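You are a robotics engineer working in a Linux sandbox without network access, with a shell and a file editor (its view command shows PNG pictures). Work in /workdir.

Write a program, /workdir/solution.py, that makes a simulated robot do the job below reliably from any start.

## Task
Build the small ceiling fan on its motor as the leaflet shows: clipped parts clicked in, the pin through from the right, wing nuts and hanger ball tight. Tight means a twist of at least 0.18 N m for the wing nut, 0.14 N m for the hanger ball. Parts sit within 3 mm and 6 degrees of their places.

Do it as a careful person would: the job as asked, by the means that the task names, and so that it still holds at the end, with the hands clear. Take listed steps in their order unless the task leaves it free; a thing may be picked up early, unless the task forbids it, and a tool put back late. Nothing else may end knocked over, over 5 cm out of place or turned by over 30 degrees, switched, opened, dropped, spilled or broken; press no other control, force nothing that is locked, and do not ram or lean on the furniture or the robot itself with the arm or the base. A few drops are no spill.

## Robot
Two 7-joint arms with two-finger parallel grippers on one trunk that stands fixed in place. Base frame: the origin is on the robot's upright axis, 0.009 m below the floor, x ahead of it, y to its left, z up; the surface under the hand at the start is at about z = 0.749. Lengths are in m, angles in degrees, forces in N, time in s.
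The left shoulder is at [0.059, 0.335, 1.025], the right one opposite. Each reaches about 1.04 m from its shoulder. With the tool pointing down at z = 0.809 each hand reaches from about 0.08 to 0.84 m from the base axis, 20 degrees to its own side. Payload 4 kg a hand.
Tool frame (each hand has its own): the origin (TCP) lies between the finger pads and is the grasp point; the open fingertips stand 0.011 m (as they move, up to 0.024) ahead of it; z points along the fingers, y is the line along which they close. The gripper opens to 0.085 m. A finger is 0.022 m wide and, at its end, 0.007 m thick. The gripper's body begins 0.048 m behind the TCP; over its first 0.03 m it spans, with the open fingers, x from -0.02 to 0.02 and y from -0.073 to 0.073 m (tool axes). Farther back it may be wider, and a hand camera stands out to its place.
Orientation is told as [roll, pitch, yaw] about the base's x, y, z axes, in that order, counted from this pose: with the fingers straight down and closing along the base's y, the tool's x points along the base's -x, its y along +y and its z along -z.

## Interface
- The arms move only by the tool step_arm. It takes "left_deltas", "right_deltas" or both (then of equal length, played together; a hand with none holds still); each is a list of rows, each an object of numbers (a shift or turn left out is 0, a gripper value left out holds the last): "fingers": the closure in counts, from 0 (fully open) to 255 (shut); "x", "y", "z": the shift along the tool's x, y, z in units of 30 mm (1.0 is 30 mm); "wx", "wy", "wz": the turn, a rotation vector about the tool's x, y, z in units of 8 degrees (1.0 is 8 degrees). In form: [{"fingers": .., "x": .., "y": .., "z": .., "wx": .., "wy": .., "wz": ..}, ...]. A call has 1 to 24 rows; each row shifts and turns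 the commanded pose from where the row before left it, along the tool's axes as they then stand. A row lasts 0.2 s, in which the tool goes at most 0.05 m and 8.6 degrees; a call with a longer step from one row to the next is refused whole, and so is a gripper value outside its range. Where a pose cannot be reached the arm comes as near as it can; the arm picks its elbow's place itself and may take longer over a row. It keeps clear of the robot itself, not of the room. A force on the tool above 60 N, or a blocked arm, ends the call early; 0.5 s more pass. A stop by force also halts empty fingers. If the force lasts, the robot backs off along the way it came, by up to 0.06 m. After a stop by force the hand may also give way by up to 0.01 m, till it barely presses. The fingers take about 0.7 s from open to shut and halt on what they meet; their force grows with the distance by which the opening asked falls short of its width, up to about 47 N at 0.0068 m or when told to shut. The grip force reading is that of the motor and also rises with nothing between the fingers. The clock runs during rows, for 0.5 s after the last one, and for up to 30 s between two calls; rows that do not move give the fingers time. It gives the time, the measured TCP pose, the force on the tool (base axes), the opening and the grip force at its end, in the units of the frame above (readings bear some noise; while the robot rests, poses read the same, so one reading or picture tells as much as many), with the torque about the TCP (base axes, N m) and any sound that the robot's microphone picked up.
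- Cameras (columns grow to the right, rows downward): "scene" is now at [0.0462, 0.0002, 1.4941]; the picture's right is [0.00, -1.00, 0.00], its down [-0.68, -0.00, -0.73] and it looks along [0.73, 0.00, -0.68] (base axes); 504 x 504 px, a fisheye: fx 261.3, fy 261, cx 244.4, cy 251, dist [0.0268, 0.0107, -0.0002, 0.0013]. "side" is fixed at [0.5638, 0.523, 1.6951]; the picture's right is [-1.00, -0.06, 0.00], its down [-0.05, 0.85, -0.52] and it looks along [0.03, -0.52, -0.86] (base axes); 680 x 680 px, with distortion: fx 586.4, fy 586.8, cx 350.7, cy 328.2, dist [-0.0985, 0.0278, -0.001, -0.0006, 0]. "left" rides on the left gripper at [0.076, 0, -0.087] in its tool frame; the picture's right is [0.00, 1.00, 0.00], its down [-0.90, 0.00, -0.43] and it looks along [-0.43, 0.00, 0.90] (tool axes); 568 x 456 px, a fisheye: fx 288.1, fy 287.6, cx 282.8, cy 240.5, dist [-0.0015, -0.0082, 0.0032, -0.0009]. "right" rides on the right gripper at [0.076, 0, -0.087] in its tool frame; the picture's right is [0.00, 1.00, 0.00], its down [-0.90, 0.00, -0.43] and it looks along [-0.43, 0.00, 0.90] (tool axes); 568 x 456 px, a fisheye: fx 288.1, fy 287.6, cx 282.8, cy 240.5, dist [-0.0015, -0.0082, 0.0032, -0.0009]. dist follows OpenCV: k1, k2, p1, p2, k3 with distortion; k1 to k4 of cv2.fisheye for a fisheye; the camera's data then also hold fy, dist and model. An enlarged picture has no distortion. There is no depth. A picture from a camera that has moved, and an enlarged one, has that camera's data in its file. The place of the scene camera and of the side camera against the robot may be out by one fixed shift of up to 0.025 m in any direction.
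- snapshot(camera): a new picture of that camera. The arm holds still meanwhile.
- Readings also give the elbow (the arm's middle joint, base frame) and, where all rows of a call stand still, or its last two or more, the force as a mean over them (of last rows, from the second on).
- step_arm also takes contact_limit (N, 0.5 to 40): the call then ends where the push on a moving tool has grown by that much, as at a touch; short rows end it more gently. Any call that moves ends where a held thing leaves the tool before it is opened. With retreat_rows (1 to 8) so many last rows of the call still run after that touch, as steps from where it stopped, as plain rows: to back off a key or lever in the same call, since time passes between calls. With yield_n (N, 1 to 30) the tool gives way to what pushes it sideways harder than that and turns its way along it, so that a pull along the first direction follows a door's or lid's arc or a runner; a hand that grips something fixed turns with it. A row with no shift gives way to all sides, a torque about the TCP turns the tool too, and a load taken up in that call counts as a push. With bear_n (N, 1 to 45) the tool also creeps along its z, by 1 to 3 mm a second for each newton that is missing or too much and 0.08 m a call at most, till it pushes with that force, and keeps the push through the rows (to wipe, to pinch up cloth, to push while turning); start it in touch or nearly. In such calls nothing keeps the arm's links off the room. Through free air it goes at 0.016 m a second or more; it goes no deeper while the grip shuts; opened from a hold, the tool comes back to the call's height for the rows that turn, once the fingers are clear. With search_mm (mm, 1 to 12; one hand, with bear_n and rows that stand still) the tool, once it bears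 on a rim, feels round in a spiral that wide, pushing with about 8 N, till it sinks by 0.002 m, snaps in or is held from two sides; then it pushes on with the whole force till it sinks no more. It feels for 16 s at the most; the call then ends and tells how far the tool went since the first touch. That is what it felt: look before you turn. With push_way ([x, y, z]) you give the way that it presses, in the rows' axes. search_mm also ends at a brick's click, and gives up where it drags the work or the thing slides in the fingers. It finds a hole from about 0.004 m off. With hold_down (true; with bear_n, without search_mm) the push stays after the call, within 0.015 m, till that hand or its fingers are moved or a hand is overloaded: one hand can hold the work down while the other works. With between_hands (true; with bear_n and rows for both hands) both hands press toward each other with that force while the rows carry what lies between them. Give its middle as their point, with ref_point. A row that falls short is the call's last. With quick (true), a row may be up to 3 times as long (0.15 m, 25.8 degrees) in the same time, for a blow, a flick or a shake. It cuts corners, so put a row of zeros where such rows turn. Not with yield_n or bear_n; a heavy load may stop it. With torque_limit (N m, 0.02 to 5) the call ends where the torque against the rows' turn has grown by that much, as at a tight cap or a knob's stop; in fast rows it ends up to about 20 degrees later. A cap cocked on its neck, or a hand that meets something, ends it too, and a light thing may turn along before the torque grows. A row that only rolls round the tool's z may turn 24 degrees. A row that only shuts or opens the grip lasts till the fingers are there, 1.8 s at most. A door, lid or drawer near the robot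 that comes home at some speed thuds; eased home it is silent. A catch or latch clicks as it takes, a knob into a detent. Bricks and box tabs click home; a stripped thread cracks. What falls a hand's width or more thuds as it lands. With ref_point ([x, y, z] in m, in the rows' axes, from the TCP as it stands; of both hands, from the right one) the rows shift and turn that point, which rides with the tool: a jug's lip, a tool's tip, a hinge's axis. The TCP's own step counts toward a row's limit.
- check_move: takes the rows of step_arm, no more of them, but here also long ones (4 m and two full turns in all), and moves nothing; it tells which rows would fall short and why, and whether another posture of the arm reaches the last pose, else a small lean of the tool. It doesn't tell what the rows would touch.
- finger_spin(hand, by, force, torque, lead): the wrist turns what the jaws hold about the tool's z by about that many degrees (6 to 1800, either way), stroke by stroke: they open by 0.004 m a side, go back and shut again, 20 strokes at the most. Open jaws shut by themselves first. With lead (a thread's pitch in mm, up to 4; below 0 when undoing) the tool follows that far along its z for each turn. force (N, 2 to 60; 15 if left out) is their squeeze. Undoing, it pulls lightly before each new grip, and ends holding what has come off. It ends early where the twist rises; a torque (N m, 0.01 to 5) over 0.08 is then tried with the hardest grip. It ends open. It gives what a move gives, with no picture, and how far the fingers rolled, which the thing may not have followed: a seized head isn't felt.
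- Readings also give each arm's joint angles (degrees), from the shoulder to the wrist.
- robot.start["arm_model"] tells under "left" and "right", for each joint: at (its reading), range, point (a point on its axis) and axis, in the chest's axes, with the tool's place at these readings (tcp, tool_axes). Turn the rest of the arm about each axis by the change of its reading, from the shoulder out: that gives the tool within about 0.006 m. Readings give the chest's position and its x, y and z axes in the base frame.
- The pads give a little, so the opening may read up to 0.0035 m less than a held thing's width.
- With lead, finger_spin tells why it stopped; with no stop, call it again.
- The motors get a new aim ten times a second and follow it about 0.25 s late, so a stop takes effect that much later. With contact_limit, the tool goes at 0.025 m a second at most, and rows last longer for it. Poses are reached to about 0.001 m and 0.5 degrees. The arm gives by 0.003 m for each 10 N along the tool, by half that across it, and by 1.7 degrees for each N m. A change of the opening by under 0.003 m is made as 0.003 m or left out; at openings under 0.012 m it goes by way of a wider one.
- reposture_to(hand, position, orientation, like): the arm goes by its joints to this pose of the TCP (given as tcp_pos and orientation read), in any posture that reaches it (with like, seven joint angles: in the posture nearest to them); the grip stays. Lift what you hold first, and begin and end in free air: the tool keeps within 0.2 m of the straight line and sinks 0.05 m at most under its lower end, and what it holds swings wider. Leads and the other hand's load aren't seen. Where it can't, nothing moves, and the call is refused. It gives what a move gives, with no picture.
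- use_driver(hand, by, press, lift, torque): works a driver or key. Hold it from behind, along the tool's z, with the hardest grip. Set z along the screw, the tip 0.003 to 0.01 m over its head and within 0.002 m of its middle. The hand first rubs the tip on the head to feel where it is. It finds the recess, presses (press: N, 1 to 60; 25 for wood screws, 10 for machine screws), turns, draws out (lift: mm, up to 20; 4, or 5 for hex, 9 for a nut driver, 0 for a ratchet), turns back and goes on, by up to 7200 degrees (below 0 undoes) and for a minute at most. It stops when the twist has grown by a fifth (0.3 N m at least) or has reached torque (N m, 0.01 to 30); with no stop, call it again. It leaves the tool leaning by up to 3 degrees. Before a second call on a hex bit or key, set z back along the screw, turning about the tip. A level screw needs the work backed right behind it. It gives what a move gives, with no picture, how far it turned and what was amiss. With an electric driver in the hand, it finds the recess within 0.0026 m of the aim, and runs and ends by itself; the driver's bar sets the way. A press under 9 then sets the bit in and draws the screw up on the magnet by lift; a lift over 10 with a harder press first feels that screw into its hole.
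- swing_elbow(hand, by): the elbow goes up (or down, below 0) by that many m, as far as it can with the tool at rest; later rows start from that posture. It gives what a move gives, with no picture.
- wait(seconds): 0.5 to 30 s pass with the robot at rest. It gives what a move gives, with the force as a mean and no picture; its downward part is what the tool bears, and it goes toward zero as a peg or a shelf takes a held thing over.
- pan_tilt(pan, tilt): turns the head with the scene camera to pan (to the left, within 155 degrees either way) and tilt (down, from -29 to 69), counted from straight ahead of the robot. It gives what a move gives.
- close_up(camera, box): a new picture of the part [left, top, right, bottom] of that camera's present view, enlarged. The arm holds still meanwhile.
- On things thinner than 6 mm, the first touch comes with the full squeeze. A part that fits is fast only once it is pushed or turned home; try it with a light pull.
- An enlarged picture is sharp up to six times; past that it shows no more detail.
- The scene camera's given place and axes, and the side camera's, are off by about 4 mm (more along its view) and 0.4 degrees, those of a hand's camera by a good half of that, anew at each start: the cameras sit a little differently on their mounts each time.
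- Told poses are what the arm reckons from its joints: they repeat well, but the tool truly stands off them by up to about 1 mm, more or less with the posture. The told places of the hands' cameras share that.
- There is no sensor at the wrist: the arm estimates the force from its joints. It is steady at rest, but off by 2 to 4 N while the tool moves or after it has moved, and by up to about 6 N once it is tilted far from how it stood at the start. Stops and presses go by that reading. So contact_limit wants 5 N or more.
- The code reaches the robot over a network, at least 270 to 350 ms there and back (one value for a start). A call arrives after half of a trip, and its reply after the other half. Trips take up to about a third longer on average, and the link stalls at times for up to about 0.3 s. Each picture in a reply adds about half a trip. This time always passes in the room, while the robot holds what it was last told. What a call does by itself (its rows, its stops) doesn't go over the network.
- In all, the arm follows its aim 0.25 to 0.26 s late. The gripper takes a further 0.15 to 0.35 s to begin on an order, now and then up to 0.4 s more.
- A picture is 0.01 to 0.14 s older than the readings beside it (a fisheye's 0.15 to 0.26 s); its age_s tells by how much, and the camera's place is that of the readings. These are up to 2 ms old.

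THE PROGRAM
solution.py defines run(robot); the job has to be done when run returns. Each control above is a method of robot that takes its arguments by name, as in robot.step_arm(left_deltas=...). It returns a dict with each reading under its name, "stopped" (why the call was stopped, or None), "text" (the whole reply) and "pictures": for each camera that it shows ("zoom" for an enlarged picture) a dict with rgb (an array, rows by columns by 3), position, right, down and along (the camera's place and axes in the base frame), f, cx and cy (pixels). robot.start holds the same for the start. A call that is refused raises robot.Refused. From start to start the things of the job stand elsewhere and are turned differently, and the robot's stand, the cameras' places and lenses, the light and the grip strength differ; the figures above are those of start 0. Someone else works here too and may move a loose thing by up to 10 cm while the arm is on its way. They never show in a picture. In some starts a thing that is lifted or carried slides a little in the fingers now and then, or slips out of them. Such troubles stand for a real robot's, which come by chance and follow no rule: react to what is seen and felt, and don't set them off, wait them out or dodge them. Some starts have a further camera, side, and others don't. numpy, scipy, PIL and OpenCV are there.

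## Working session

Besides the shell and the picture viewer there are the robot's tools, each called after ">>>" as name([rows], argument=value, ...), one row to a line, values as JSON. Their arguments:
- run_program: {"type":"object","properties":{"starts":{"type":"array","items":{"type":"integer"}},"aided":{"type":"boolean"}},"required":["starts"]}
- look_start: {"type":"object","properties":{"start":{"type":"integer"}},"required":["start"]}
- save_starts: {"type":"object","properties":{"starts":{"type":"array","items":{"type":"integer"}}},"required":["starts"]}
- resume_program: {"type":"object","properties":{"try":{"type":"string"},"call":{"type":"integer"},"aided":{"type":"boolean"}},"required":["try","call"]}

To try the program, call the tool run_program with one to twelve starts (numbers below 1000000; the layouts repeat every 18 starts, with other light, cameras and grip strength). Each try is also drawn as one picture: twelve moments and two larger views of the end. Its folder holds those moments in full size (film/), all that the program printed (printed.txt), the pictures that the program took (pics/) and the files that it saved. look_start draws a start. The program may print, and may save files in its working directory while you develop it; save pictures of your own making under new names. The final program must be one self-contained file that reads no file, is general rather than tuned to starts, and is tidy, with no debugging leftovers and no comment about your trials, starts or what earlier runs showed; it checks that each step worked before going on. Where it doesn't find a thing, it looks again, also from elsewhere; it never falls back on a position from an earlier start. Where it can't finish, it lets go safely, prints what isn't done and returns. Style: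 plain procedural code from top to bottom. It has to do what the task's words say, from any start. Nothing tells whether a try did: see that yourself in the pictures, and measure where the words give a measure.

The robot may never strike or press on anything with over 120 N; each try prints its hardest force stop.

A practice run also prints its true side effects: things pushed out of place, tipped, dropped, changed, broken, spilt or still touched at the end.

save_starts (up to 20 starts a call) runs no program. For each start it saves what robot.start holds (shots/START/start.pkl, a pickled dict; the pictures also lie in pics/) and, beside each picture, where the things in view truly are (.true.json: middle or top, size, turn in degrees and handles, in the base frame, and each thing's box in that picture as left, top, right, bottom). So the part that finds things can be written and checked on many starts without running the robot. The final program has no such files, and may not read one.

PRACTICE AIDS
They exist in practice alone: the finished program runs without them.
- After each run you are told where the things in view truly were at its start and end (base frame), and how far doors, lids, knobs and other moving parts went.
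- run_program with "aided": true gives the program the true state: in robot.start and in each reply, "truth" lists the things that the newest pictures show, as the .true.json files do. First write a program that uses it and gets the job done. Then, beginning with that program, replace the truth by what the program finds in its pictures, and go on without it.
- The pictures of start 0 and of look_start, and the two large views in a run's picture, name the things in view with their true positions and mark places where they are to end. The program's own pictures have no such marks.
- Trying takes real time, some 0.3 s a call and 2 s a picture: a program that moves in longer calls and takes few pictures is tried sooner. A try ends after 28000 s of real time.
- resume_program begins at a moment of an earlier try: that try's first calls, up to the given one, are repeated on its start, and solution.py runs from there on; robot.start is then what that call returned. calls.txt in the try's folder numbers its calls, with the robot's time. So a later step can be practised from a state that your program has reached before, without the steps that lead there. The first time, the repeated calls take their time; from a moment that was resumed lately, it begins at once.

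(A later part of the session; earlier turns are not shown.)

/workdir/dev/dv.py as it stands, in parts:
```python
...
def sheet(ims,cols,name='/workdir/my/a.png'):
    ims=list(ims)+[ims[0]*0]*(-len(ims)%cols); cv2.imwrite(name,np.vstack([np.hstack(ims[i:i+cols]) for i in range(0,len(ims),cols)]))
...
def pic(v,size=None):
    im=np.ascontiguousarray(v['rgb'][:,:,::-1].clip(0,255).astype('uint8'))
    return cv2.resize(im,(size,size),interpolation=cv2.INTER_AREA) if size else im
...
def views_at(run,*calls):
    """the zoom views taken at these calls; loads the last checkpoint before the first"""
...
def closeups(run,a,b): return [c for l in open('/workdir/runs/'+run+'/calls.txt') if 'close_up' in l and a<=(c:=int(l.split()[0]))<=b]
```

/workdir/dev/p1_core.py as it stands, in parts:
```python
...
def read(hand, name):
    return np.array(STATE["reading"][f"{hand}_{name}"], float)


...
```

>>> run_program(starts=[123457,789125,89021,678914,103,116,45683,114,912347,100,104,106], aided=true)

```text
start 123457: the program ran to its end; ended at 3052 s after 1612 calls; force stops 0; side effects: none; picture: runs/040_start123457/film.png
truly, at the start (base frame, m): small blade middle [0.533, 0.382, 0.763], turned 84.0 degrees; blade clamp middle [0.751, -0.21, 0.762], turned -10.0 degrees; small blade middle [0.622, 0.373, 0.763], turned 84.0 degrees; blade clamp middle [0.744, -0.273, 0.762], turned -6.0 degrees; small blade middle [0.712, 0.364, 0.763], turned 84.0 degrees; blade clamp middle [0.738, -0.335, 0.762], turned 2.0 degrees; small blade middle [0.859, 0.429, 0.75], turned 120.0 degrees; blade clamp middle [0.733, -0.384, 0.762], turned -6.0 degrees; short downrod middle [0.595, -0.206, 0.813], turned -96.0 degrees; clevis pin middle [0.623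, -0.329, 0.751], turned -148.0 degrees; yoke cover middle [0.46, -0.167, 0.773], turned 149.0 degrees; ceiling canopy middle [0.461, -0.315, 0.762], turned 84.0 degrees; wing nut middle [0.75, -0.152, 0.754], turned -40.0 degrees; wing nut middle [0.666, -0.22, 0.752], turned -69.0 degrees; wing nut middle [0.658, -0.277, 0.754], turned -9.0 degrees; wing nut middle [0.642, -0.352, 0.752], turned 62.0 degrees
truly, at the end (base frame, m): small blade middle [0.776, 0.129, 0.8], turned 37.0 degrees; blade clamp middle [0.587, -0.02, 0.806], turned 38.0 degrees; small blade middle [0.532, -0.062, 0.8], turned -143.0 degrees; blade clamp middle [0.708, -0.034, 0.806], turned -52.0 degrees; small blade middle [0.558, 0.156, 0.8], turned 127.0 degrees; blade clamp middle [0.6, 0.102, 0.806], turned 128.0 degrees; small blade middle [0.751, -0.087, 0.8], turned -51.0 degrees; blade clamp middle [0.721, 0.088, 0.806], turned 38.0 degrees; short downrod middle [0.654, 0.034, 0.86], turned -98.0 degrees; clevis pin middle [0.654, 0.033, 0.817], turned -96.0 degrees; yoke cover middle [0.654, 0.034, 0.826], turned 84.0 degrees; ceiling canopy middle [0.654, 0.035, 0.871], turned -87.0 degrees; wing nut middle [0.708, -0.033, 0.818], turned 42.0 degrees; wing nut middle [0.587, -0.02, 0.818], turned 141.0 degrees; wing nut middle [0.6, 0.101, 0.818], turned -97.0 degrees; wing nut middle [0.721, 0.088, 0.818], turned 61.0 degrees
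Setback: the blade had to be drawn out first.
Setback: the blade had to be drawn out first.
Setback: the blade had to be drawn out first.
Setback: the wing nut is not yet tight.
The fan is built.

start 789125: the program ran to its end; ended at 3399 s after 1855 calls; force stops 0; side effects: none; picture: runs/040_start789125/film.png
truly, at the start (base frame, m): small blade middle [0.514, 0.287, 0.756], turned 89.0 degrees; blade clamp middle [0.78, -0.291, 0.754], turned -1.0 degrees; small blade middle [0.604, 0.286, 0.756], turned 89.0 degrees; blade clamp middle [0.779, -0.352, 0.754], turned 5.0 degrees; small blade middle [0.694, 0.285, 0.756], turned 89.0 degrees; blade clamp middle [0.777, -0.4, 0.754], turned -7.0 degrees; small blade middle [0.822, 0.228, 0.748], turned 112.0 degrees; blade clamp middle [0.778, -0.459, 0.754], turned -1.0 degrees; short downrod middle [0.625, -0.293, 0.806], turned -91.0 degrees; clevis pin middle [0.648, -0.345, 0.747], turned 146.0 degrees; yoke cover middle [0.496, -0.229, 0.765], turned 3.0 degrees; ceiling canopy middle [0.532, -0.361, 0.754], turned 16.0 degrees; wing nut middle [0.71, -0.304, 0.744], turned 167.0 degrees; wing nut middle [0.706, -0.389, 0.744], turned 136.0 degrees; wing nut middle [0.652, -0.484, 0.744], turned -134.0 degrees; wing nut middle [0.887, -0.367, 0.744], turned 31.0 degrees
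truly, at the end (base frame, m): small blade middle [0.552, -0.156, 0.793], turned -137.0 degrees; blade clamp middle [0.723, -0.112, 0.798], turned -47.0 degrees; small blade middle [0.778, 0.056, 0.793], turned 42.0 degrees; blade clamp middle [0.602, -0.108, 0.798], turned 44.0 degrees; small blade middle [0.77, -0.161, 0.793], turned -46.0 degrees; blade clamp middle [0.605, 0.013, 0.798], turned -47.0 degrees; small blade middle [0.559, 0.065, 0.793], turned 132.0 degrees; blade clamp middle [0.726, 0.011, 0.798], turned 43.0 degrees; short downrod middle [0.663, -0.049, 0.853], turned -92.0 degrees; clevis pin middle [0.664, -0.05, 0.809], turned -92.0 degrees; yoke cover middle [0.664, -0.049, 0.818], turned 125.0 degrees; ceiling canopy middle [0.664, -0.05, 0.863], turned 90.0 degrees; wing nut middle [0.601, -0.108, 0.81], turned 94.0 degrees; wing nut middle [0.723, -0.111, 0.81], turned 11.0 degrees; wing nut middle [0.604, 0.013, 0.81], turned 105.0 degrees; wing nut middle [0.726, 0.01, 0.81], turned 79.0 degrees
Setback: the arm fell short.
Setback: the wing nut is not where it was.
Setback: the wing nut is not yet tight.
Setback: the wing nut is not yet tight.
Setback: the pin had to be drawn out first.
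Setback: the pin had to be drawn out first.
The fan is built.

start 89021: the program ran to its end; ended at 4095 s after 2143 calls; force stops 0; side effects: none; picture: runs/040_start89021/film.png
truly, at the start (base frame, m): small blade middle [0.533, 0.272, 0.76], turned 88.0 degrees; blade clamp middle [0.79, -0.313, 0.758], turned 2.0 degrees; small blade middle [0.556, 0.125, 0.746], turned -1.0 degrees; blade clamp middle [0.782, -0.37, 0.758], turned -4.0 degrees; small blade middle [0.713, 0.265, 0.76], turned 88.0 degrees; blade clamp middle [0.785, -0.436, 0.758], turned -2.0 degrees; small blade middle [0.849, 0.182, 0.747], turned 73.0 degrees; blade clamp middle [0.782, -0.48, 0.758], turned -2.0 degrees; short downrod middle [0.632, -0.311, 0.81], turned -92.0 degrees; clevis pin middle [0.609, -0.378, 0.753], turned -77.0 degrees; yoke cover middle [0.538, -0.278, 0.769], turned 169.0 degrees; ceiling canopy middle [0.883, -0.5, 0.758], turned -11.0 degrees; wing nut middle [0.766, -0.235, 0.748], turned -163.0 degrees; wing nut middle [0.698, -0.325, 0.748], turned 127.0 degrees; wing nut middle [0.722, -0.443, 0.748], turned 127.0 degrees; wing nut middle [0.662, -0.491, 0.748], turned 172.0 degrees
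truly, at the end (base frame, m): small blade middle [0.792, 0.035, 0.797], turned 40.0 degrees; blade clamp middle [0.734, -0.132, 0.802], turned -48.0 degrees; small blade middle [0.573, 0.048, 0.797], turned 131.0 degrees; blade clamp middle [0.613, -0.126, 0.802], turned 42.0 degrees; small blade middle [0.561, -0.172, 0.797], turned -138.0 degrees; blade clamp middle [0.618, -0.004, 0.802], turned 131.0 degrees; small blade middle [0.781, -0.183, 0.797], turned -48.0 degrees; blade clamp middle [0.74, -0.01, 0.802], turned 41.0 degrees; short downrod middle [0.676, -0.068, 0.857], turned -95.0 degrees; clevis pin middle [0.676, -0.069, 0.813], turned -93.0 degrees; yoke cover middle [0.676, -0.068, 0.822], turned 59.0 degrees; ceiling canopy middle [0.675, -0.068, 0.867], turned -31.0 degrees; wing nut middle [0.734, -0.131, 0.814], turned -10.0 degrees; wing nut middle [0.613, -0.126, 0.814], turned -99.0 degrees; wing nut middle [0.618, -0.004, 0.814], turned 166.0 degrees; wing nut middle [0.74, -0.01, 0.814], turned 1.0 degrees
Setback: the wing nut has moved.
Setback: the wing nut is not where it was.
Setback: the blade had to be drawn out first.
Setback: the blade had to be drawn out first.
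Setback: the wing nut has slipped out.
Setback: the wing nut is not yet tight.
Setback: the downrod has slipped out.
Setback: the downrod is not where it was.
Setback: the downrod had to be drawn out first.
The fan is built.

start 678914: the program ran to its end; ended at 2962 s after 1618 calls; force stops 0; side effects: none; picture: runs/040_start678914/film.png
truly, at the start (base frame, m): small blade middle [0.474, 0.142, 0.745], turned -101.0 degrees; blade clamp middle [0.735, -0.31, 0.748], turned -7.0 degrees; small blade middle [0.666, 0.1, 0.736], turned 0.0 degrees; blade clamp middle [0.728, -0.365, 0.748], turned -7.0 degrees; small blade middle [0.707, 0.271, 0.75], turned 83.0 degrees; blade clamp middle [0.722, -0.421, 0.748], turned -7.0 degrees; small blade middle [0.848, 0.321, 0.737], turned -62.0 degrees; blade clamp middle [0.715, -0.477, 0.748], turned -7.0 degrees; short downrod middle [0.58, -0.297, 0.8], turned -97.0 degrees; clevis pin middle [0.504, -0.23, 0.738], turned -128.0 degrees; yoke cover middle [0.46, -0.346, 0.759], turned 53.0 degrees; ceiling canopy middle [0.447, -0.577, 0.748], turned 93.0 degrees; wing nut middle [0.668, -0.187, 0.74], turned -26.0 degrees; wing nut middle [0.637, -0.326, 0.74], turned 1.0 degrees; wing nut middle [0.788, -0.418, 0.738], turned 59.0 degrees; wing nut middle [0.798, -0.484, 0.738], turned 136.0 degrees
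truly, at the end (base frame, m): small blade middle [0.55, 0.066, 0.787], turned 126.0 degrees; blade clamp middle [0.696, -0.125, 0.792], turned 126.0 degrees; small blade middle [0.52, -0.152, 0.787], turned -143.0 degrees; blade clamp middle [0.576, -0.11, 0.792], turned 38.0 degrees; small blade middle [0.767, 0.037, 0.787], turned 37.0 degrees; blade clamp middle [0.591, 0.01, 0.792], turned -53.0 degrees; small blade middle [0.737, -0.181, 0.787], turned -54.0 degrees; blade clamp middle [0.712, -0.004, 0.792], turned 37.0 degrees; short downrod middle [0.643, -0.058, 0.847], turned -99.0 degrees; clevis pin middle [0.643, -0.059, 0.803], turned -97.0 degrees; yoke cover middle [0.643, -0.058, 0.812], turned 49.0 degrees; ceiling canopy middle [0.644, -0.057, 0.857], turned -54.0 degrees; wing nut middle [0.696, -0.125, 0.804], turned -177.0 degrees; wing nut middle [0.575, -0.11, 0.804], turned 167.0 degrees; wing nut middle [0.591, 0.011, 0.804], turned 144.0 degrees; wing nut middle [0.711, -0.005, 0.804], turned -124.0 degrees
Setback: the capacitor has moved.
Setback: the capacitor is not where it was.
Setback: the blade had to be drawn out first.
The fan is built.

start 103: the program ran to its end; ended at 3093 s after 1663 calls; force stops 0; side effects: none; picture: runs/040_start103/film.png
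truly, at the start (base frame, m): small blade middle [0.533, 0.382, 0.752], turned 84.0 degrees; blade clamp middle [0.751, -0.21, 0.75], turned -10.0 degrees; small blade middle [0.622, 0.373, 0.752], turned 84.0 degrees; blade clamp middle [0.744, -0.273, 0.75], turned -6.0 degrees; small blade middle [0.712, 0.364, 0.752], turned 84.0 degrees; blade clamp middle [0.738, -0.335, 0.75], turned 2.0 degrees; small blade middle [0.859, 0.429, 0.738], turned 120.0 degrees; blade clamp middle [0.733, -0.384, 0.75], turned -6.0 degrees; short downrod middle [0.595, -0.206, 0.802], turned -96.0 degrees; clevis pin middle [0.623, -0.329, 0.74], turned -148.0 degrees; yoke cover middle [0.46, -0.167, 0.761], turned 149.0 degrees; ceiling canopy middle [0.461, -0.315, 0.75], turned 84.0 degrees; wing nut middle [0.75, -0.152, 0.742], turned -40.0 degrees; wing nut middle [0.666, -0.22, 0.74], turned -69.0 degrees; wing nut middle [0.658, -0.277, 0.742], turned -9.0 degrees; wing nut middle [0.642, -0.352, 0.74], turned 62.0 degrees
truly, at the end (base frame, m): small blade middle [0.776, 0.129, 0.789], turned 37.0 degrees; blade clamp middle [0.708, -0.034, 0.794], turned -51.0 degrees; small blade middle [0.532, -0.062, 0.789], turned -143.0 degrees; blade clamp middle [0.587, -0.02, 0.794], turned 38.0 degrees; small blade middle [0.559, 0.156, 0.789], turned 127.0 degrees; blade clamp middle [0.6, 0.101, 0.794], turned 127.0 degrees; small blade middle [0.751, -0.087, 0.789], turned -51.0 degrees; blade clamp middle [0.721, 0.088, 0.794], turned 37.0 degrees; short downrod middle [0.654, 0.034, 0.849], turned -98.0 degrees; clevis pin middle [0.654, 0.033, 0.805], turned -96.0 degrees; yoke cover middle [0.654, 0.034, 0.814], turned 55.0 degrees; ceiling canopy middle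 [0.653, 0.034, 0.859], turned -109.0 degrees; wing nut middle [0.708, -0.033, 0.806], turned -171.0 degrees; wing nut middle [0.587, -0.02, 0.806], turned 72.0 degrees; wing nut middle [0.6, 0.101, 0.806], turned -107.0 degrees; wing nut middle [0.721, 0.088, 0.806], turned 95.0 degrees
Setback: the blade had to be drawn out first.
Setback: the blade had to be drawn out first.
Setback: the blade had to be drawn out first.
The fan is built.

start 116: the program ran to its end; ended at 2813 s after 1515 calls; force stops 0; side effects: none; picture: runs/040_start116/film.png
truly, at the start (base frame, m): small blade middle [0.474, 0.142, 0.758], turned -101.0 degrees; blade clamp middle [0.735, -0.31, 0.761], turned -7.0 degrees; small blade middle [0.666, 0.1, 0.749], turned 0.0 degrees; blade clamp middle [0.728, -0.365, 0.761], turned -7.0 degrees; small blade middle [0.707, 0.271, 0.763], turned 83.0 degrees; blade clamp middle [0.722, -0.421, 0.761], turned -7.0 degrees; small blade middle [0.848, 0.321, 0.75], turned -62.0 degrees; blade clamp middle [0.715, -0.477, 0.761], turned -7.0 degrees; short downrod middle [0.58, -0.297, 0.813], turned -97.0 degrees; clevis pin middle [0.504, -0.23, 0.751], turned -128.0 degrees; yoke cover middle [0.46, -0.346, 0.772], turned 53.0 degrees; ceiling canopy middle [0.447, -0.577, 0.761], turned 93.0 degrees; wing nut middle [0.668, -0.187, 0.753], turned -26.0 degrees; wing nut middle [0.637, -0.326, 0.753], turned 1.0 degrees; wing nut middle [0.788, -0.418, 0.751], turned 59.0 degrees; wing nut middle [0.798, -0.484, 0.751], turned 136.0 degrees
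truly, at the end (base frame, m): small blade middle [0.55, 0.067, 0.8], turned 126.0 degrees; blade clamp middle [0.696, -0.125, 0.805], turned -53.0 degrees; small blade middle [0.52, -0.151, 0.8], turned -143.0 degrees; blade clamp middle [0.576, -0.11, 0.805], turned 38.0 degrees; small blade middle [0.766, 0.037, 0.8], turned 37.0 degrees; blade clamp middle [0.59, 0.011, 0.805], turned 127.0 degrees; small blade middle [0.738, -0.18, 0.8], turned -53.0 degrees; blade clamp middle [0.712, -0.004, 0.805], turned 37.0 degrees; short downrod middle [0.643, -0.057, 0.86], turned -99.0 degrees; clevis pin middle [0.643, -0.059, 0.816], turned -97.0 degrees; yoke cover middle [0.644, -0.057, 0.825], turned 56.0 degrees; ceiling canopy middle [0.644, -0.058, 0.87], turned 106.0 degrees; wing nut middle [0.696, -0.125, 0.817], turned 149.0 degrees; wing nut middle [0.575, -0.11, 0.817], turned 145.0 degrees; wing nut middle [0.711, -0.004, 0.817], turned -133.0 degrees; wing nut middle [0.59, 0.011, 0.817], turned 142.0 degrees
Setback: the blade had to be drawn out first.
The fan is built.

start 45683: the program ran to its end; ended at 2672 s after 1526 calls; force stops 0; side effects: none; picture: runs/040_start45683/film.png
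truly, at the start (base frame, m): small blade middle [0.577, 0.32, 0.763], turned 84.0 degrees; blade clamp middle [0.784, -0.283, 0.762], turned -9.0 degrees; small blade middle [0.667, 0.309, 0.763], turned 84.0 degrees; blade clamp middle [0.78, -0.337, 0.762], turned -6.0 degrees; small blade middle [0.823, 0.188, 0.759], turned -2.0 degrees; blade clamp middle [0.773, -0.393, 0.762], turned -6.0 degrees; small blade middle [0.934, 0.282, 0.749], turned -8.0 degrees; blade clamp middle [0.767, -0.449, 0.762], turned -6.0 degrees; short downrod middle [0.631, -0.269, 0.813], turned -96.0 degrees; clevis pin middle [0.612, -0.312, 0.757], turned 135.0 degrees; yoke cover middle [0.491, -0.279, 0.773], turned 134.0 degrees; ceiling canopy middle [0.567, -0.556, 0.762], turned 161.0 degrees; wing nut middle [0.725, -0.217, 0.751], turned -174.0 degrees; wing nut middle [0.719, -0.334, 0.751], turned -43.0 degrees; wing nut middle [0.705, -0.284, 0.751], turned -40.0 degrees; wing nut middle [0.649, -0.415, 0.751], turned 50.0 degrees
truly, at the end (base frame, m): small blade middle [0.571, -0.125, 0.8], turned -142.0 degrees; blade clamp middle [0.747, -0.098, 0.806], turned -52.0 degrees; small blade middle [0.6, 0.094, 0.8], turned 126.0 degrees; blade clamp middle [0.626, -0.082, 0.806], turned 37.0 degrees; small blade middle [0.789, -0.153, 0.8], turned -53.0 degrees; blade clamp middle [0.641, 0.038, 0.806], turned -53.0 degrees; small blade middle [0.816, 0.065, 0.8], turned 37.0 degrees; blade clamp middle [0.762, 0.024, 0.806], turned 37.0 degrees; short downrod middle [0.693, -0.03, 0.86], turned -99.0 degrees; clevis pin middle [0.693, -0.031, 0.816], turned -95.0 degrees; yoke cover middle [0.693, -0.03, 0.826], turned 128.0 degrees; ceiling canopy middle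 [0.694, -0.03, 0.871], turned -13.0 degrees; wing nut middle [0.747, -0.098, 0.818], turned 34.0 degrees; wing nut middle [0.761, 0.023, 0.817], turned 94.0 degrees; wing nut middle [0.626, -0.083, 0.818], turned 19.0 degrees; wing nut middle [0.641, 0.038, 0.818], turned -166.0 degrees
Setback: the wing nut is not yet tight.
The fan is built.

start 114: the program ran to its end; ended at 3166 s after 1798 calls; force stops 0; side effects: none; picture: runs/040_start114/film.png
truly, at the start (base frame, m): small blade middle [0.508, 0.302, 0.749], turned -73.0 degrees; blade clamp middle [0.774, -0.216, 0.753], turned -4.0 degrees; small blade middle [0.634, 0.371, 0.755], turned 86.0 degrees; blade clamp middle [0.774, -0.29, 0.753], turned -3.0 degrees; small blade middle [0.724, 0.364, 0.755], turned 86.0 degrees; blade clamp middle [0.766, -0.329, 0.753], turned -8.0 degrees; small blade middle [0.909, 0.396, 0.741], turned 145.0 degrees; blade clamp middle [0.761, -0.384, 0.753], turned -4.0 degrees; short downrod middle [0.619, -0.209, 0.805], turned -94.0 degrees; clevis pin middle [0.709, -0.153, 0.743], turned -109.0 degrees; yoke cover middle [0.487, -0.178, 0.764], turned 105.0 degrees; ceiling canopy middle [0.501, -0.322, 0.753], turned 94.0 degrees; wing nut middle [0.87, -0.209, 0.743], turned -171.0 degrees; wing nut middle [0.816, -0.168, 0.745], turned -6.0 degrees; wing nut middle [0.68, -0.353, 0.743], turned -5.0 degrees; wing nut middle [0.804, -0.443, 0.743], turned -97.0 degrees
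truly, at the end (base frame, m): small blade middle [0.793, 0.131, 0.792], turned 38.0 degrees; blade clamp middle [0.607, -0.023, 0.797], turned 39.0 degrees; small blade middle [0.553, -0.066, 0.792], turned -141.0 degrees; blade clamp middle [0.728, -0.034, 0.797], turned -50.0 degrees; small blade middle [0.575, 0.153, 0.792], turned 128.0 degrees; blade clamp middle [0.618, 0.098, 0.797], turned -51.0 degrees; small blade middle [0.773, -0.086, 0.792], turned -50.0 degrees; blade clamp middle [0.738, 0.088, 0.797], turned 40.0 degrees; short downrod middle [0.672, 0.032, 0.852], turned -96.0 degrees; clevis pin middle [0.673, 0.031, 0.808], turned -95.0 degrees; yoke cover middle [0.673, 0.032, 0.817], turned -173.0 degrees; ceiling canopy middle [0.673, 0.032, 0.862], turned -155.0 degrees; wing nut middle [0.739, 0.088, 0.809], turned 109.0 degrees; wing nut middle [0.728, -0.033, 0.809], turned 48.0 degrees; wing nut middle [0.607, -0.023, 0.809], turned 147.0 degrees; wing nut middle [0.618, 0.098, 0.809], turned -101.0 degrees
Setback: the arm fell short.
Setback: the arm fell short.
Setback: the arm fell short.
Setback: the arm fell short.
The fan is built.

start 912347: the program ran to its end; ended at 2801 s after 1576 calls; force stops 0; side effects: none; picture: runs/040_start912347/film.png
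truly, at the start (base frame, m): small blade middle [0.522, 0.276, 0.75], turned 84.0 degrees; blade clamp middle [0.728, -0.327, 0.749], turned -9.0 degrees; small blade middle [0.611, 0.265, 0.75], turned 84.0 degrees; blade clamp middle [0.724, -0.381, 0.749], turned -6.0 degrees; small blade middle [0.767, 0.144, 0.746], turned -2.0 degrees; blade clamp middle [0.718, -0.437, 0.749], turned -6.0 degrees; small blade middle [0.879, 0.238, 0.736], turned -8.0 degrees; blade clamp middle [0.712, -0.493, 0.749], turned -6.0 degrees; short downrod middle [0.576, -0.313, 0.8], turned -96.0 degrees; clevis pin middle [0.557, -0.357, 0.744], turned 135.0 degrees; yoke cover middle [0.436, -0.323, 0.76], turned 134.0 degrees; ceiling canopy middle [0.512, -0.6, 0.749], turned 161.0 degrees; wing nut middle [0.669, -0.261, 0.738], turned -174.0 degrees; wing nut middle [0.664, -0.378, 0.738], turned -43.0 degrees; wing nut middle [0.65, -0.328, 0.738], turned -40.0 degrees; wing nut middle [0.594, -0.459, 0.738], turned 50.0 degrees
truly, at the end (base frame, m): small blade middle [0.733, -0.196, 0.787], turned -53.0 degrees; blade clamp middle [0.691, -0.141, 0.793], turned 127.0 degrees; small blade middle [0.762, 0.02, 0.787], turned 36.0 degrees; blade clamp middle [0.571, -0.126, 0.793], turned 37.0 degrees; small blade middle [0.545, 0.05, 0.787], turned 126.0 degrees; blade clamp middle [0.585, -0.005, 0.793], turned 127.0 degrees; small blade middle [0.516, -0.168, 0.787], turned -143.0 degrees; blade clamp middle [0.707, -0.021, 0.793], turned 37.0 degrees; short downrod middle [0.639, -0.074, 0.847], turned -98.0 degrees; clevis pin middle [0.638, -0.075, 0.804], turned -97.0 degrees; yoke cover middle [0.638, -0.074, 0.813], turned 131.0 degrees; ceiling canopy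 middle [0.638, -0.073, 0.858], turned 71.0 degrees; wing nut middle [0.691, -0.142, 0.805], turned -44.0 degrees; wing nut middle [0.706, -0.021, 0.805], turned 49.0 degrees; wing nut middle [0.57, -0.127, 0.805], turned 131.0 degrees; wing nut middle [0.585, -0.006, 0.805], turned 138.0 degrees
Setback: the hanger ball has moved.
Setback: the hanger ball is not where it was.
The fan is built.

start 100: the program ran to its end; ended at 2691 s after 1463 calls; force stops 0; side effects: none; picture: runs/040_start100/film.png
truly, at the start (base frame, m): small blade middle [0.643, -0.187, 0.761], turned 41.0 degrees; blade clamp middle [0.391, -0.772, 0.759], turned -49.0 degrees; small blade middle [0.702, -0.255, 0.761], turned 41.0 degrees; blade clamp middle [0.342, -0.812, 0.759], turned -40.0 degrees; small blade middle [0.761, -0.323, 0.761], turned 41.0 degrees; blade clamp middle [0.303, -0.848, 0.759], turned -56.0 degrees; small blade middle [0.82, -0.391, 0.761], turned 41.0 degrees; blade clamp middle [0.264, -0.882, 0.759], turned -49.0 degrees; short downrod middle [0.285, -0.658, 0.811], turned -139.0 degrees; clevis pin middle [0.262, -0.51, 0.749], turned -111.0 degrees; yoke cover middle [0.188, -0.597, 0.77], turned -140.0 degrees; ceiling canopy middle [0.022, -0.769, 0.759], turned -53.0 degrees; wing nut middle [0.315, -0.706, 0.749], turned 28.0 degrees; wing nut middle [0.454, -0.767, 0.751], turned -60.0 degrees; wing nut middle [0.212, -0.802, 0.751], turned -62.0 degrees; wing nut middle [0.073, -0.84, 0.749], turned -73.0 degrees
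truly, at the end (base frame, m): small blade middle [0.339, -0.51, 0.798], turned 174.0 degrees; blade clamp middle [0.488, -0.609, 0.803], turned -94.0 degrees; small blade middle [0.482, -0.678, 0.798], turned -94.0 degrees; blade clamp middle [0.58, -0.529, 0.803], turned -4.0 degrees; small blade middle [0.507, -0.369, 0.798], turned 84.0 degrees; blade clamp middle [0.5, -0.437, 0.803], turned -95.0 degrees; small blade middle [0.648, -0.534, 0.798], turned -4.0 degrees; blade clamp middle [0.408, -0.517, 0.803], turned -6.0 degrees; short downrod middle [0.493, -0.523, 0.858], turned 39.0 degrees; clevis pin middle [0.492, -0.524, 0.814], turned -139.0 degrees; yoke cover middle [0.493, -0.523, 0.823], turned -131.0 degrees; ceiling canopy middle [0.494, -0.523, 0.868], turned -26.0 degrees; wing nut middle [0.579, -0.529, 0.815], turned 85.0 degrees; wing nut middle [0.487, -0.609, 0.815], turned 100.0 degrees; wing nut middle [0.408, -0.517, 0.815], turned -55.0 degrees; wing nut middle [0.499, -0.437, 0.815], turned -34.0 degrees
The fan is built.

start 104: the program ran to its end; ended at 4784 s after 2520 calls; force stops 0; side effects: cf terminal on the floor; picture: runs/040_start104/film.png
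truly, at the start (base frame, m): small blade middle [0.493, 0.35, 0.753], turned 79.0 degrees; blade clamp middle [0.763, -0.286, 0.763], turned 0.0 degrees; small blade middle [0.62, 0.294, 0.765], turned 86.0 degrees; blade clamp middle [0.763, -0.347, 0.763], turned -4.0 degrees; small blade middle [0.663, 0.11, 0.751], turned 175.0 degrees; blade clamp middle [0.757, -0.412, 0.763], turned -12.0 degrees; small blade middle [0.811, 0.25, 0.759], turned -173.0 degrees; blade clamp middle [0.755, -0.458, 0.763], turned -4.0 degrees; short downrod middle [0.611, -0.285, 0.815], turned -94.0 degrees; clevis pin middle [0.491, -0.269, 0.753], turned 12.0 degrees; yoke cover middle [0.461, -0.169, 0.774], turned -33.0 degrees; ceiling canopy middle [0.486, -0.485, 0.763], turned 13.0 degrees; wing nut middle [0.753, -0.231, 0.753], turned 32.0 degrees; wing nut middle [0.663, -0.304, 0.753], turned 158.0 degrees; wing nut middle [0.691, -0.365, 0.753], turned -70.0 degrees; wing nut middle [0.654, -0.485, 0.753], turned -93.0 degrees
truly, at the end (base frame, m): small blade middle [0.493, 0.35, 0.753], turned 79.0 degrees; blade clamp middle [0.763, -0.286, 0.763], turned 0.0 degrees; small blade middle [0.62, 0.294, 0.765], turned 86.0 degrees; blade clamp middle [0.763, -0.347, 0.763], turned -4.0 degrees; small blade middle [0.663, 0.11, 0.751], turned 175.0 degrees; blade clamp middle [0.757, -0.412, 0.763], turned -12.0 degrees; small blade middle [0.811, 0.25, 0.759], turned -173.0 degrees; blade clamp middle [0.755, -0.458, 0.763], turned -4.0 degrees; short downrod middle [0.608, -0.284, 0.815], turned -94.0 degrees; clevis pin middle [0.491, -0.269, 0.753], turned 12.0 degrees; yoke cover middle [0.461, -0.169, 0.774], turned -33.0 degrees; ceiling canopy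 middle [0.486, -0.485, 0.763], turned 13.0 degrees; wing nut middle [0.753, -0.231, 0.753], turned 32.0 degrees; wing nut middle [0.663, -0.304, 0.753], turned 158.0 degrees; wing nut middle [0.691, -0.365, 0.753], turned -70.0 degrees; wing nut middle [0.654, -0.485, 0.753], turned -93.0 degrees
Setback: the terminal block has not clicked.
Setback: the terminal block has not clicked.
Setback: the terminal block has not clicked.
Setback: the fingers did not get hold of the terminal block.
Setback: no terminal block is to be seen.
Setback: no terminal block is to be seen.
Setback: no terminal block is to be seen.
Setback: no terminal block is to be seen.
Setback: no terminal block is to be seen.
Setback: no terminal block is to be seen.
Setback: no terminal block is to be seen.
Setback: no terminal block is to be seen.
Setback: no terminal block is to be seen.
Setback: no terminal block is to be seen.
Not done: terminal block, capacitor, blade, blade, blade, blade, clamp, clamp, clamp, clamp, wing nut, wing nut, wing nut, wing nut, downrod, pin, yoke cover, canopy, hanger ball.

start 106: the program ran to its end; ended at 3077 s after 1671 calls; force stops 0; side effects: none; picture: runs/040_start106/film.png
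truly, at the start (base frame, m): small blade middle [0.482, 0.211, 0.752], turned 81.0 degrees; blade clamp middle [0.782, -0.343, 0.762], turned 3.0 degrees; small blade middle [0.618, 0.24, 0.764], turned 88.0 degrees; blade clamp middle [0.773, -0.389, 0.762], turned -3.0 degrees; small blade middle [0.708, 0.236, 0.764], turned 88.0 degrees; blade clamp middle [0.774, -0.455, 0.762], turned -4.0 degrees; small blade middle [0.887, 0.24, 0.752], turned -125.0 degrees; blade clamp middle [0.773, -0.509, 0.762], turned -2.0 degrees; short downrod middle [0.625, -0.34, 0.814], turned -92.0 degrees; clevis pin middle [0.617, -0.275, 0.752], turned 75.0 degrees; yoke cover middle [0.495, -0.298, 0.773], turned -101.0 degrees; ceiling canopy middle [0.483, -0.472, 0.762], turned 146.0 degrees; wing nut middle [0.702, -0.322, 0.752], turned 70.0 degrees; wing nut middle [0.67, -0.273, 0.754], turned -8.0 degrees; wing nut middle [0.723, -0.449, 0.752], turned -93.0 degrees; wing nut middle [0.823, -0.557, 0.752], turned 140.0 degrees
truly, at the end (base frame, m): small blade middle [0.773, -0.211, 0.801], turned -48.0 degrees; blade clamp middle [0.727, -0.16, 0.806], turned -48.0 degrees; small blade middle [0.786, 0.006, 0.801], turned 40.0 degrees; blade clamp middle [0.606, -0.154, 0.806], turned 41.0 degrees; small blade middle [0.567, 0.02, 0.801], turned 130.0 degrees; blade clamp middle [0.612, -0.032, 0.806], turned 131.0 degrees; small blade middle [0.554, -0.199, 0.801], turned -139.0 degrees; blade clamp middle [0.734, -0.038, 0.806], turned 41.0 degrees; short downrod middle [0.669, -0.096, 0.861], turned -95.0 degrees; clevis pin middle [0.669, -0.097, 0.817], turned -93.0 degrees; yoke cover middle [0.669, -0.096, 0.826], turned 27.0 degrees; ceiling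 canopy middle [0.67, -0.097, 0.871], turned 145.0 degrees; wing nut middle [0.606, -0.154, 0.818], turned -31.0 degrees; wing nut middle [0.727, -0.16, 0.818], turned -7.0 degrees; wing nut middle [0.612, -0.032, 0.818], turned 165.0 degrees; wing nut middle [0.733, -0.039, 0.818], turned 92.0 degrees
Setback: the capacitor has moved.
Setback: the capacitor is not where it was.
Setback: the blade had to be drawn out first.
The fan is built.
```

```bash
cd /workdir; W=150 V="joints\|CHECKPOINT\|   err \|plan\|short" ./L 040 104 125 330 | cut -d' ' -f1,3- | sed 's/terminal block/block/' | head -90
```

```text
125 top block 0.29 0.63
129 top block 0.30 0.64
135 pick block right lean 0.00 support 0.65 shift [0.15 0.8 0.05]
137 feel None [0.63 -0.34 -0.34] [0.8 -0.4 -1.1]
138 shut [0.53 -0.44 -0.54] [0.8 0. 0. ] 26.00 26 46.0
141 load block 0.35 0.62 [0.18 -0.02 0.02] [0.03 -2.16 -0.09] w 26.00 0
146 load block 0.62 0.52 [0.11 0.14 0.06] [0.04 -0.19 0.03] w 26.00 0
147 feel None [0.58 -0.42 0.47] [0.8 0.9 2.2]
151 let go block 0.64 (0.56 0.50) inf
157 pick block right lean 50.00 support 0.67 shift [-0.1 1.52 -0.37]
161 feel None [-0.33 -0.18 -0.15] [3. 1.7 2. ]
162 shut [-0.33 -0.38 -0.15] [2.9 1.6 2.1] 26.00 26 45.4
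165 load block 0.35 0.58 [0.04 0.03 0.03] [-0.05 0.89 0.08] w 26.00 0
170 load block 0.58 0.54 [0.1 -0.01 -0.02] [0.08 -0.37 0.04] w 26.00 0
170 motor 0.55 [0.38 0.43 0.37]
174 feel None [-0.55 -0.22 -0.64] [2.8 2.8 -1.6]
178 let go block 0.50 (0.70 1.48) 1.92
187 feel None [-0.83 0.81 0.48] [1. 0.7 1.5]
188 press None [632.7 -39.5 842.3] [-1.2 -0.7 9.6] [-0.15 0.19 -0.05] w0.0
189 press None [632.6 -39.5 842.2] [-2.3 -2.7 17. ] [-0.07 0.25 0. ] w0.0
190 press None [632.5 -39.6 842.2] [-0.1 -1.9 22.8] [0.09 0.22 0.02] w0.0
191 press None [632.3 -39.6 842.1] [0.4 -1.4 27. ] [0.14 0.27 0.04] w0.0
192 press None [632.3 -39.7 842.1] [-2. -1.9 33.8] [0.1 0.3 0.01] w0.0
193 press None [632.1 -39.7 842. ] [-0.3 -1.7 39.3] [0.21 0.24 -0.04] w0.0
194 press None [632.1 -39.8 842. ] [-1.9 -1.9 45.9] [0.2 0.28 -0.07] w0.0
195 press None [631.9 -39.8 841.8] [-1.6 -1.9 51.9] [0.22 0.23 -0.03] w0.0
196 STOPPED step_arm row 1 (right hand): the arm was blocked
196 press row 1 (right hand): the arm was blocked [636.9 -40.6 854.6] [0.5 -3.2 17.8] [-0.05 -0.2 -0.09] w0.0
197 FAILED advance (block) the terminal block has not clicked
206 inspect block True 0.58 0.60 [0.43 0.36 -0.78] low 53.62 tilt 2.39
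214 feel None [-0.03 -0.29 0.18] [-0.9 0.4 2.2]
215 press None [633.3 -40.5 842. ] [-3.3 -0.7 9.4] [-0.16 0.02 -0.13] w0.0
216 press None [633.1 -40.6 842. ] [-1.7 -1.9 15.1] [-0.01 0.06 -0.17] w0.0
217 press None [633. -40.6 841.9] [-2.6 -2.3 21.3] [0.04 0.13 -0.11] w0.0
218 press None [632.9 -40.7 841.9] [-2.6 -2.2 27. ] [0.06 0.12 -0.1 ] w0.0
219 press None [632.7 -40.7 842. ] [-1.2 -1.4 32.4] [0.02 0.25 -0.14] w0.0
220 press None [632.6 -40.7 842. ] [-2. -1.3 38.3] [0. 0.24 -0.15] w0.0
221 press None [632.5 -40.8 841.9] [-2.1 -1. 44.7] [0.01 0.27 -0.16] w0.0
222 press None [632.4 -40.8 841.8] [-3.6 -2. 51.7] [-0.05 0.26 -0.11] w0.0
223 STOPPED step_arm row 1 (right hand): the arm was blocked
223 press row 1 (right hand): the arm was blocked [635.3 -40.5 848.9] [2.1 0.8 6.5] [-0.11 0.33 -0.08] w0.0
224 SOUND heard thud, thud, thud, thud
224 FAILED advance (block) the terminal block has not clicked
233 inspect block True 0.37 0.39 [-1.46 -0.66 -1.21] low 52.23 tilt 3.28
241 feel None [-0.83 -0.19 -0.32] [1. -0.1 0.4]
242 press None [633.1 -40.5 836.2] [0.6 -0.4 0.8] [0.03 0.02 -0.17] w0.0
243 press None [633.1 -41.6 831.7] [1.2 0.4 0.7] [-0.12 0.1 -0.06] w0.0
244 press None [634.1 -41.3 829.5] [1. 0.1 3.6] [-0.12 0.16 -0.06] w0.0
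245 press None [634.1 -41.3 829.5] [-1.8 -1.4 10.6] [-0.14 0.27 -0.07] w0.0
246 press None [634. -41.4 829.5] [-2.5 -1.4 15.9] [-0.22 0.28 -0.06] w0.0
247 press None [633.9 -41.5 829.6] [-1.6 -0.2 22.7] [-0.3 0.32 -0.09] w0.0
248 press None [633.8 -41.5 829.6] [-2.2 -1. 28.8] [-0.17 0.25 -0.1 ] w0.0
249 press None [633.6 -41.6 829.7] [-1.3 -0.7 34.8] [-0.15 0.27 -0.07] w0.0
250 press None [633.6 -41.6 829.7] [-2. -1.5 40.7] [-0.21 0.3 -0.08] w0.0
251 press None [633.3 -41.7 829.4] [-2.5 -0.6 47. ] [-0.17 0.39 -0.12] w0.0
252 STOPPED step_arm row 1 (right hand): the arm was blocked (hand on something outside)
252 press row 1 (right hand): the arm was blocked (hand on something outside) [634.3 -41.9 829.6] [-0.3 0.3 2.8] [-0.25 -0.07 0.08] w0.0
253 FAILED advance (block) the terminal block has not clicked
262 inspect block True 0.45 0.48 [1.13 0.56 -3.1 ] low 49.02 tilt 4.39
266 top block 0.03 1.00
272 pick block right lean 0.00 support 0.46 shift [3.4 0.37 -0.06]
276 feel None [-0.18 0.22 -0.58] [0.6 1. 0.3]
277 shut [1.02 -0.78 2.92] [0.9 -2.7 3.7] 16.90 27 46.2
280 load block UNCLEAR 0.35 0.27 [0.41 -0.02 -0.43] [-0.14 5.99 0.23] w 16.90 0
285 load block UNCLEAR 0.35 0.01 [-0. 0. 0.] [-0. 0. 0.] w 17.20 0
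286 feel TOUCH [0.81 5.19 40.46] [0.3 -0.5 -4.4]
290 let go block 0.24 (0.96 0.43) inf
300 tumble 0.31 0.07 (6.78 7.20)
300 inspect block False 0.07 0.31 [-0.58 0.74 2.86] low 43.52 tilt 177.26
304 top block 0.04 1.00
310 pick block right lean 49.24 support 0.45 shift [-2.33 2.01 -0.01]
314 feel TOUCH [0.31 1.43 15.23] [1.8 3.1 1.9]
314 shut [0.31 1.43 15.23] [1.8 3.1 1.9] 32.50 26 0.1
316 FAILED advance (block) the fingers did not get hold of the terminal block
```

```bash
cd /workdir && W=150 V="joints\|CHECKPOINT\|   err \|short" ./L 040 104 110 135 | cut -d' ' -f1,3-; ./P <<'E'
from dv import *
cs=closeups('040_start104',114,262); print(cs)
cs=[c for c in cs if c in (117,121,125,129,170,178,202,206,229,233,258,262)] 
V=views_at('040_start104',*cs)
sheet([pic(v,240) for v in V],6)
E
```

```text
112 stock 0 False () MISSING ()
121 inspect terminal block False 1.10 0.70 [0.37 1.44 -8.87] low 0.60 tilt 90.30
125 top terminal block 0.29 0.63
129 top terminal block 0.30 0.64
130 plan terminal block {hand:right cost:14.40 final:False seats:True width:26 take:([0. 0. 1.] 40) put:([0. 0. 1.] 40)}
135 pick terminal block right lean 0.00 support 0.65 shift [0.15 0.8 0.05]
[117, 121, 125, 129, 135, 141, 146, 151, 157, 165, 170, 178, 202, 206, 229, 233, 258, 262]
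```

View /workdir/my/a.png

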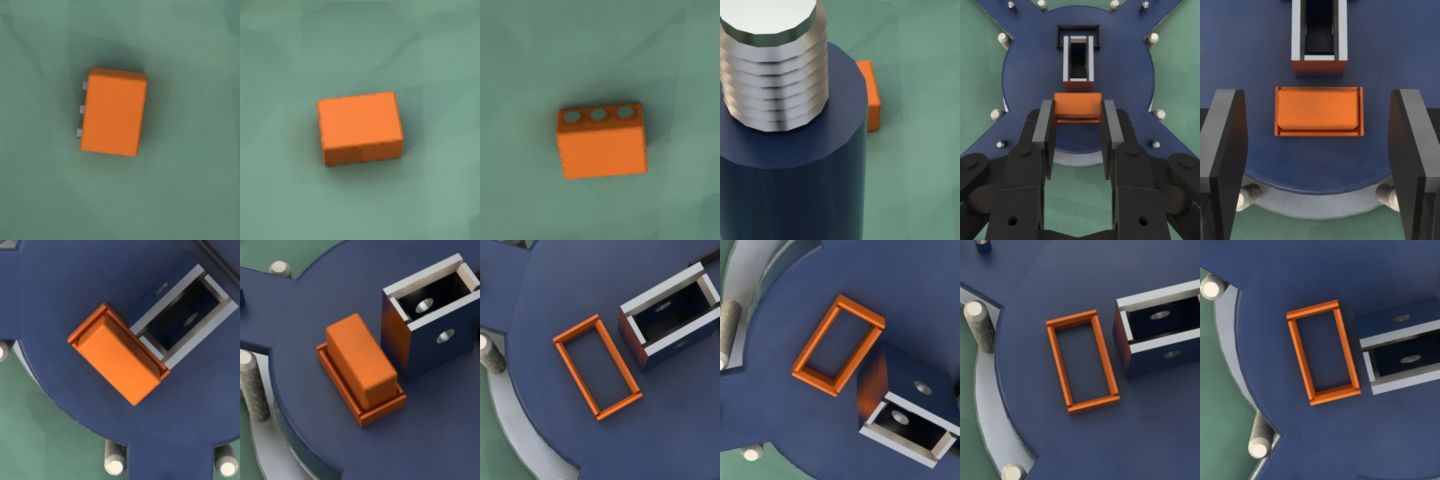

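```bash
cd /workdir && python3 - <<'E'
import glob,re,numpy as np
np.set_printoptions(precision=2,suppress=True,linewidth=200)
M={'terminal':[],'capacitor':[]};F=[]
for f in glob.glob('runs/0[34][027]_*/log.txt'):
    L=open(f).read().splitlines()
    for i,l in enumerate(L):
        w=l.split()
        if len(w)>3 and w[2]=='top': M[w[3]].append((float(w[-2]),float(w[-1])))
        if 'SOUND' in l and 'snap' in l:
            m=[x for x in L[max(0,i-2):i] if ' press ' in x or ' feel ' in x]
            if m: F.append(float(re.findall(r'\[(.*?)\]',m[-1])[1].split()[2]))
for k in M:
    a=np.array(M[k]); print(k,np.sort(a[:,0])); print(' low facing',a[a[:,1]<0.4].tolist())
print(np.sort(F).round())
E
c=$(grep "fell short" runs/040_start114/log.txt | head -1| cut -d' ' -f1);  W=150 V="CHECKPOINT\|   err \|feel None\|load\|shut" ./L 040 114 $((c-14)) $((c+45)) | cut -d' ' -f1,3- | grep -v "joints.*minbend [5-9]"; grep "fell short" runs/040_start114/log.txt; grep -B6 "fell short" runs/040_start789125/log.txt | cut -c1-150
```

```text
terminal [0.01 0.01 0.01 0.01 0.01 0.01 0.01 0.01 0.02 0.02 0.02 0.02 0.02 0.02 0.02 0.02 0.02 0.02 0.02 0.02 0.02 0.02 0.02 0.02 0.03 0.03 0.03 0.03 0.03 0.03 0.03 0.03 0.04 0.04 0.04 0.04 0.04 0.04 0.04
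 0.04 0.16 0.22 0.28 0.28 0.28 0.28 0.29 0.29 0.29 0.3  0.3  0.3  0.3  0.31 0.31 0.31 0.32 0.32 0.32 0.32 0.33 0.33 0.33 0.34 0.34 0.35 0.35 0.36 0.36 0.36 0.36 0.36 0.36 0.37 0.37 0.37 0.37 0.37
 0.38 0.38 0.39 0.42]
 low facing [[0.37, 0.25], [0.31, 0.3], [0.02, 0.24], [0.32, 0.36], [0.33, 0.38], [0.38, 0.36], [0.16, 0.06]]
capacitor [0.01 0.01 0.01 0.01 0.01 0.01 0.01 0.01 0.01 0.01 0.01 0.01 0.01 0.01 0.01 0.01 0.02 0.02 0.02 0.02 0.02 0.02 0.02 0.02 0.02 0.02 0.02 0.02 0.02 0.02 0.02 0.02 0.02 0.02 0.02 0.02 0.02 0.02 0.03
 0.03 0.03 0.03 0.03 0.03 0.03 0.03 0.04 0.05 0.06 0.07 0.13 0.13 0.17 0.17 0.19 0.2  0.2  0.2  0.2  0.2  0.21 0.22 0.22 0.22 0.22 0.23 0.23 0.23 0.23 0.23 0.24 0.24 0.24 0.25 0.25 0.25 0.25 0.25
 0.25 0.26 0.26 0.26 0.26 0.26 0.27 0.27 0.27 0.27 0.27 0.3 ]
 low facing [[0.01, 0.39], [0.02, 0.38], [0.2, 0.39], [0.01, 0.22], [0.02, -0.01], [0.05, -0.09], [0.01, 0.11], [0.02, 0.34], [0.06, 0.07], [0.25, 0.36], [0.02, 0.35], [0.07, 0.35], [0.04, 0.24], [0.02, 0.06], [0.01, 0.36], [0.02, 0.29], [0.02, 0.02], [0.02, -0.01], [0.23, 0.33], [0.02, 0.07], [0.02, 0.33], [0.13, 0.34], [0.01, 0.27], [0.17, 0.39]]
[ 8. 10. 12. 12. 12. 13. 13. 13. 13. 13. 14. 14. 15. 15. 15. 16. 16. 16. 17. 17. 17. 17. 18. 18. 19. 19. 20. 20. 20. 20. 20. 20. 21. 21. 21. 22. 23. 23. 23. 23. 23. 23. 23. 24. 24. 24. 24. 25. 25.
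 25. 26. 26. 26. 26. 27. 27. 27. 27. 28. 28. 28. 28. 29. 29. 29. 30. 30. 31. 31. 32.]
875 rolled True 0.49 [0.25 -0.09 -0.14] [-15.07 -1.43 8.6 ]
877 short (200.44 69.19) [-8.1 73. -38.5 21.9 5.5 117.5 56.7] (732.00 53.01 116.27 116.07)
877 UNTANGLE
883 motor 0.53 [0. -0.13 0.01]
884 short (17.23 0.80) [6.5 93.4 -41.5 2.3 -12.7 117. 113. ] (754.84 53.97 118.31 112.14)
885 short (17.34 0.80) [6.5 93.3 -41.5 2.4 -12.7 117. 113. ] (754.84 53.97 118.31 112.14)
886 short (17.34 0.80) [6.5 93.3 -41.5 2.4 -12.7 117. 113. ] (754.84 53.97 118.31 112.14)
886 FAILED advance (wing nut) the arm fell short
896 let go wing nut 0.40 (0.64 0.24) inf
898 joints right [-81. 44. -50. 118. -22. 18. 95.] [380. 72. 41. 137.] minbend 41
903 joints right [-9. 44. 10. 74. -6. 67. 19.] [594. -1. 67. 13.] minbend 41
906 inspect wing nut False 0.71 0.45 [0.75 -0.24 0.66] low 0.56 tilt 90.06
907 plan wing nut {hand:right cost:13.44 final:True seats:True width:31 take:([0. 0. 1.] 45) put:([0. 0. 1.] 45)}
912 pick wing nut right lean 30.00 support 0.44 shift [0.74 -0.07 -0.05]
919 rolled True 0.47 [-0.52 -0.11 0.31] [-15.56 -0.2 8.51]
921 short (204.03 69.60) [-8. 72.8 -38.6 21.6 6.4 117.6 56.5] (732.00 51.93 116.33 116.03)
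921 UNTANGLE
927 motor 0.53 [0.05 -0.12 0.02]
928 short (19.81 0.29) [7.1 93.1 -40.4 1.8 -12.8 117.7 113.1] (756.99 53.63 118.66 112.13)
929 short (18.85 0.23) [7.3 93.3 -40.4 1.1 -12.9 117.9 113. ] (756.99 53.63 118.66 112.13)
930 short (17.92 0.26) [7.3 93.3 -40.4 1.1 -12.8 117.8 113. ] (756.99 53.63 118.66 112.13)
930 FAILED advance (wing nut) the arm fell short
886 t1452 FAILED advance (wing nut) the arm fell short
930 t1522 FAILED advance (wing nut) the arm fell short
973 t1592 FAILED advance (wing nut) the arm fell short
1011 t1658 FAILED advance (wing nut) the arm fell short
1012 t1799 load wing nut  0.42 0.52 [ 0.08  0.01 -0.08] [ 0.14  1.32 -0.14] w 31.30 0
1012 t1799    err load wing nut [-0.27 -0.51  0.29] tilt 1/1
1012 t1799 motor 0.00 [0. 0. 0.]
1013 t1801 short (32.63 0.93) [  9.7  92.2 -37.3   4.2 -16.1 116.  113.2] (769.09 53.43 118.00 111.78)
1014 t1802 short (32.65 0.84) [  9.9  92.3 -37.3   3.6 -16.1 116.4 113. ] (769.09 53.43 118.00 111.78)
1015 t1803 short (32.66 0.84) [  9.9  92.3 -37.3   3.6 -16.1 116.4 113. ] (769.09 53.43 118.00 111.78)
1015 t1803 FAILED advance (wing nut) the arm fell short
```

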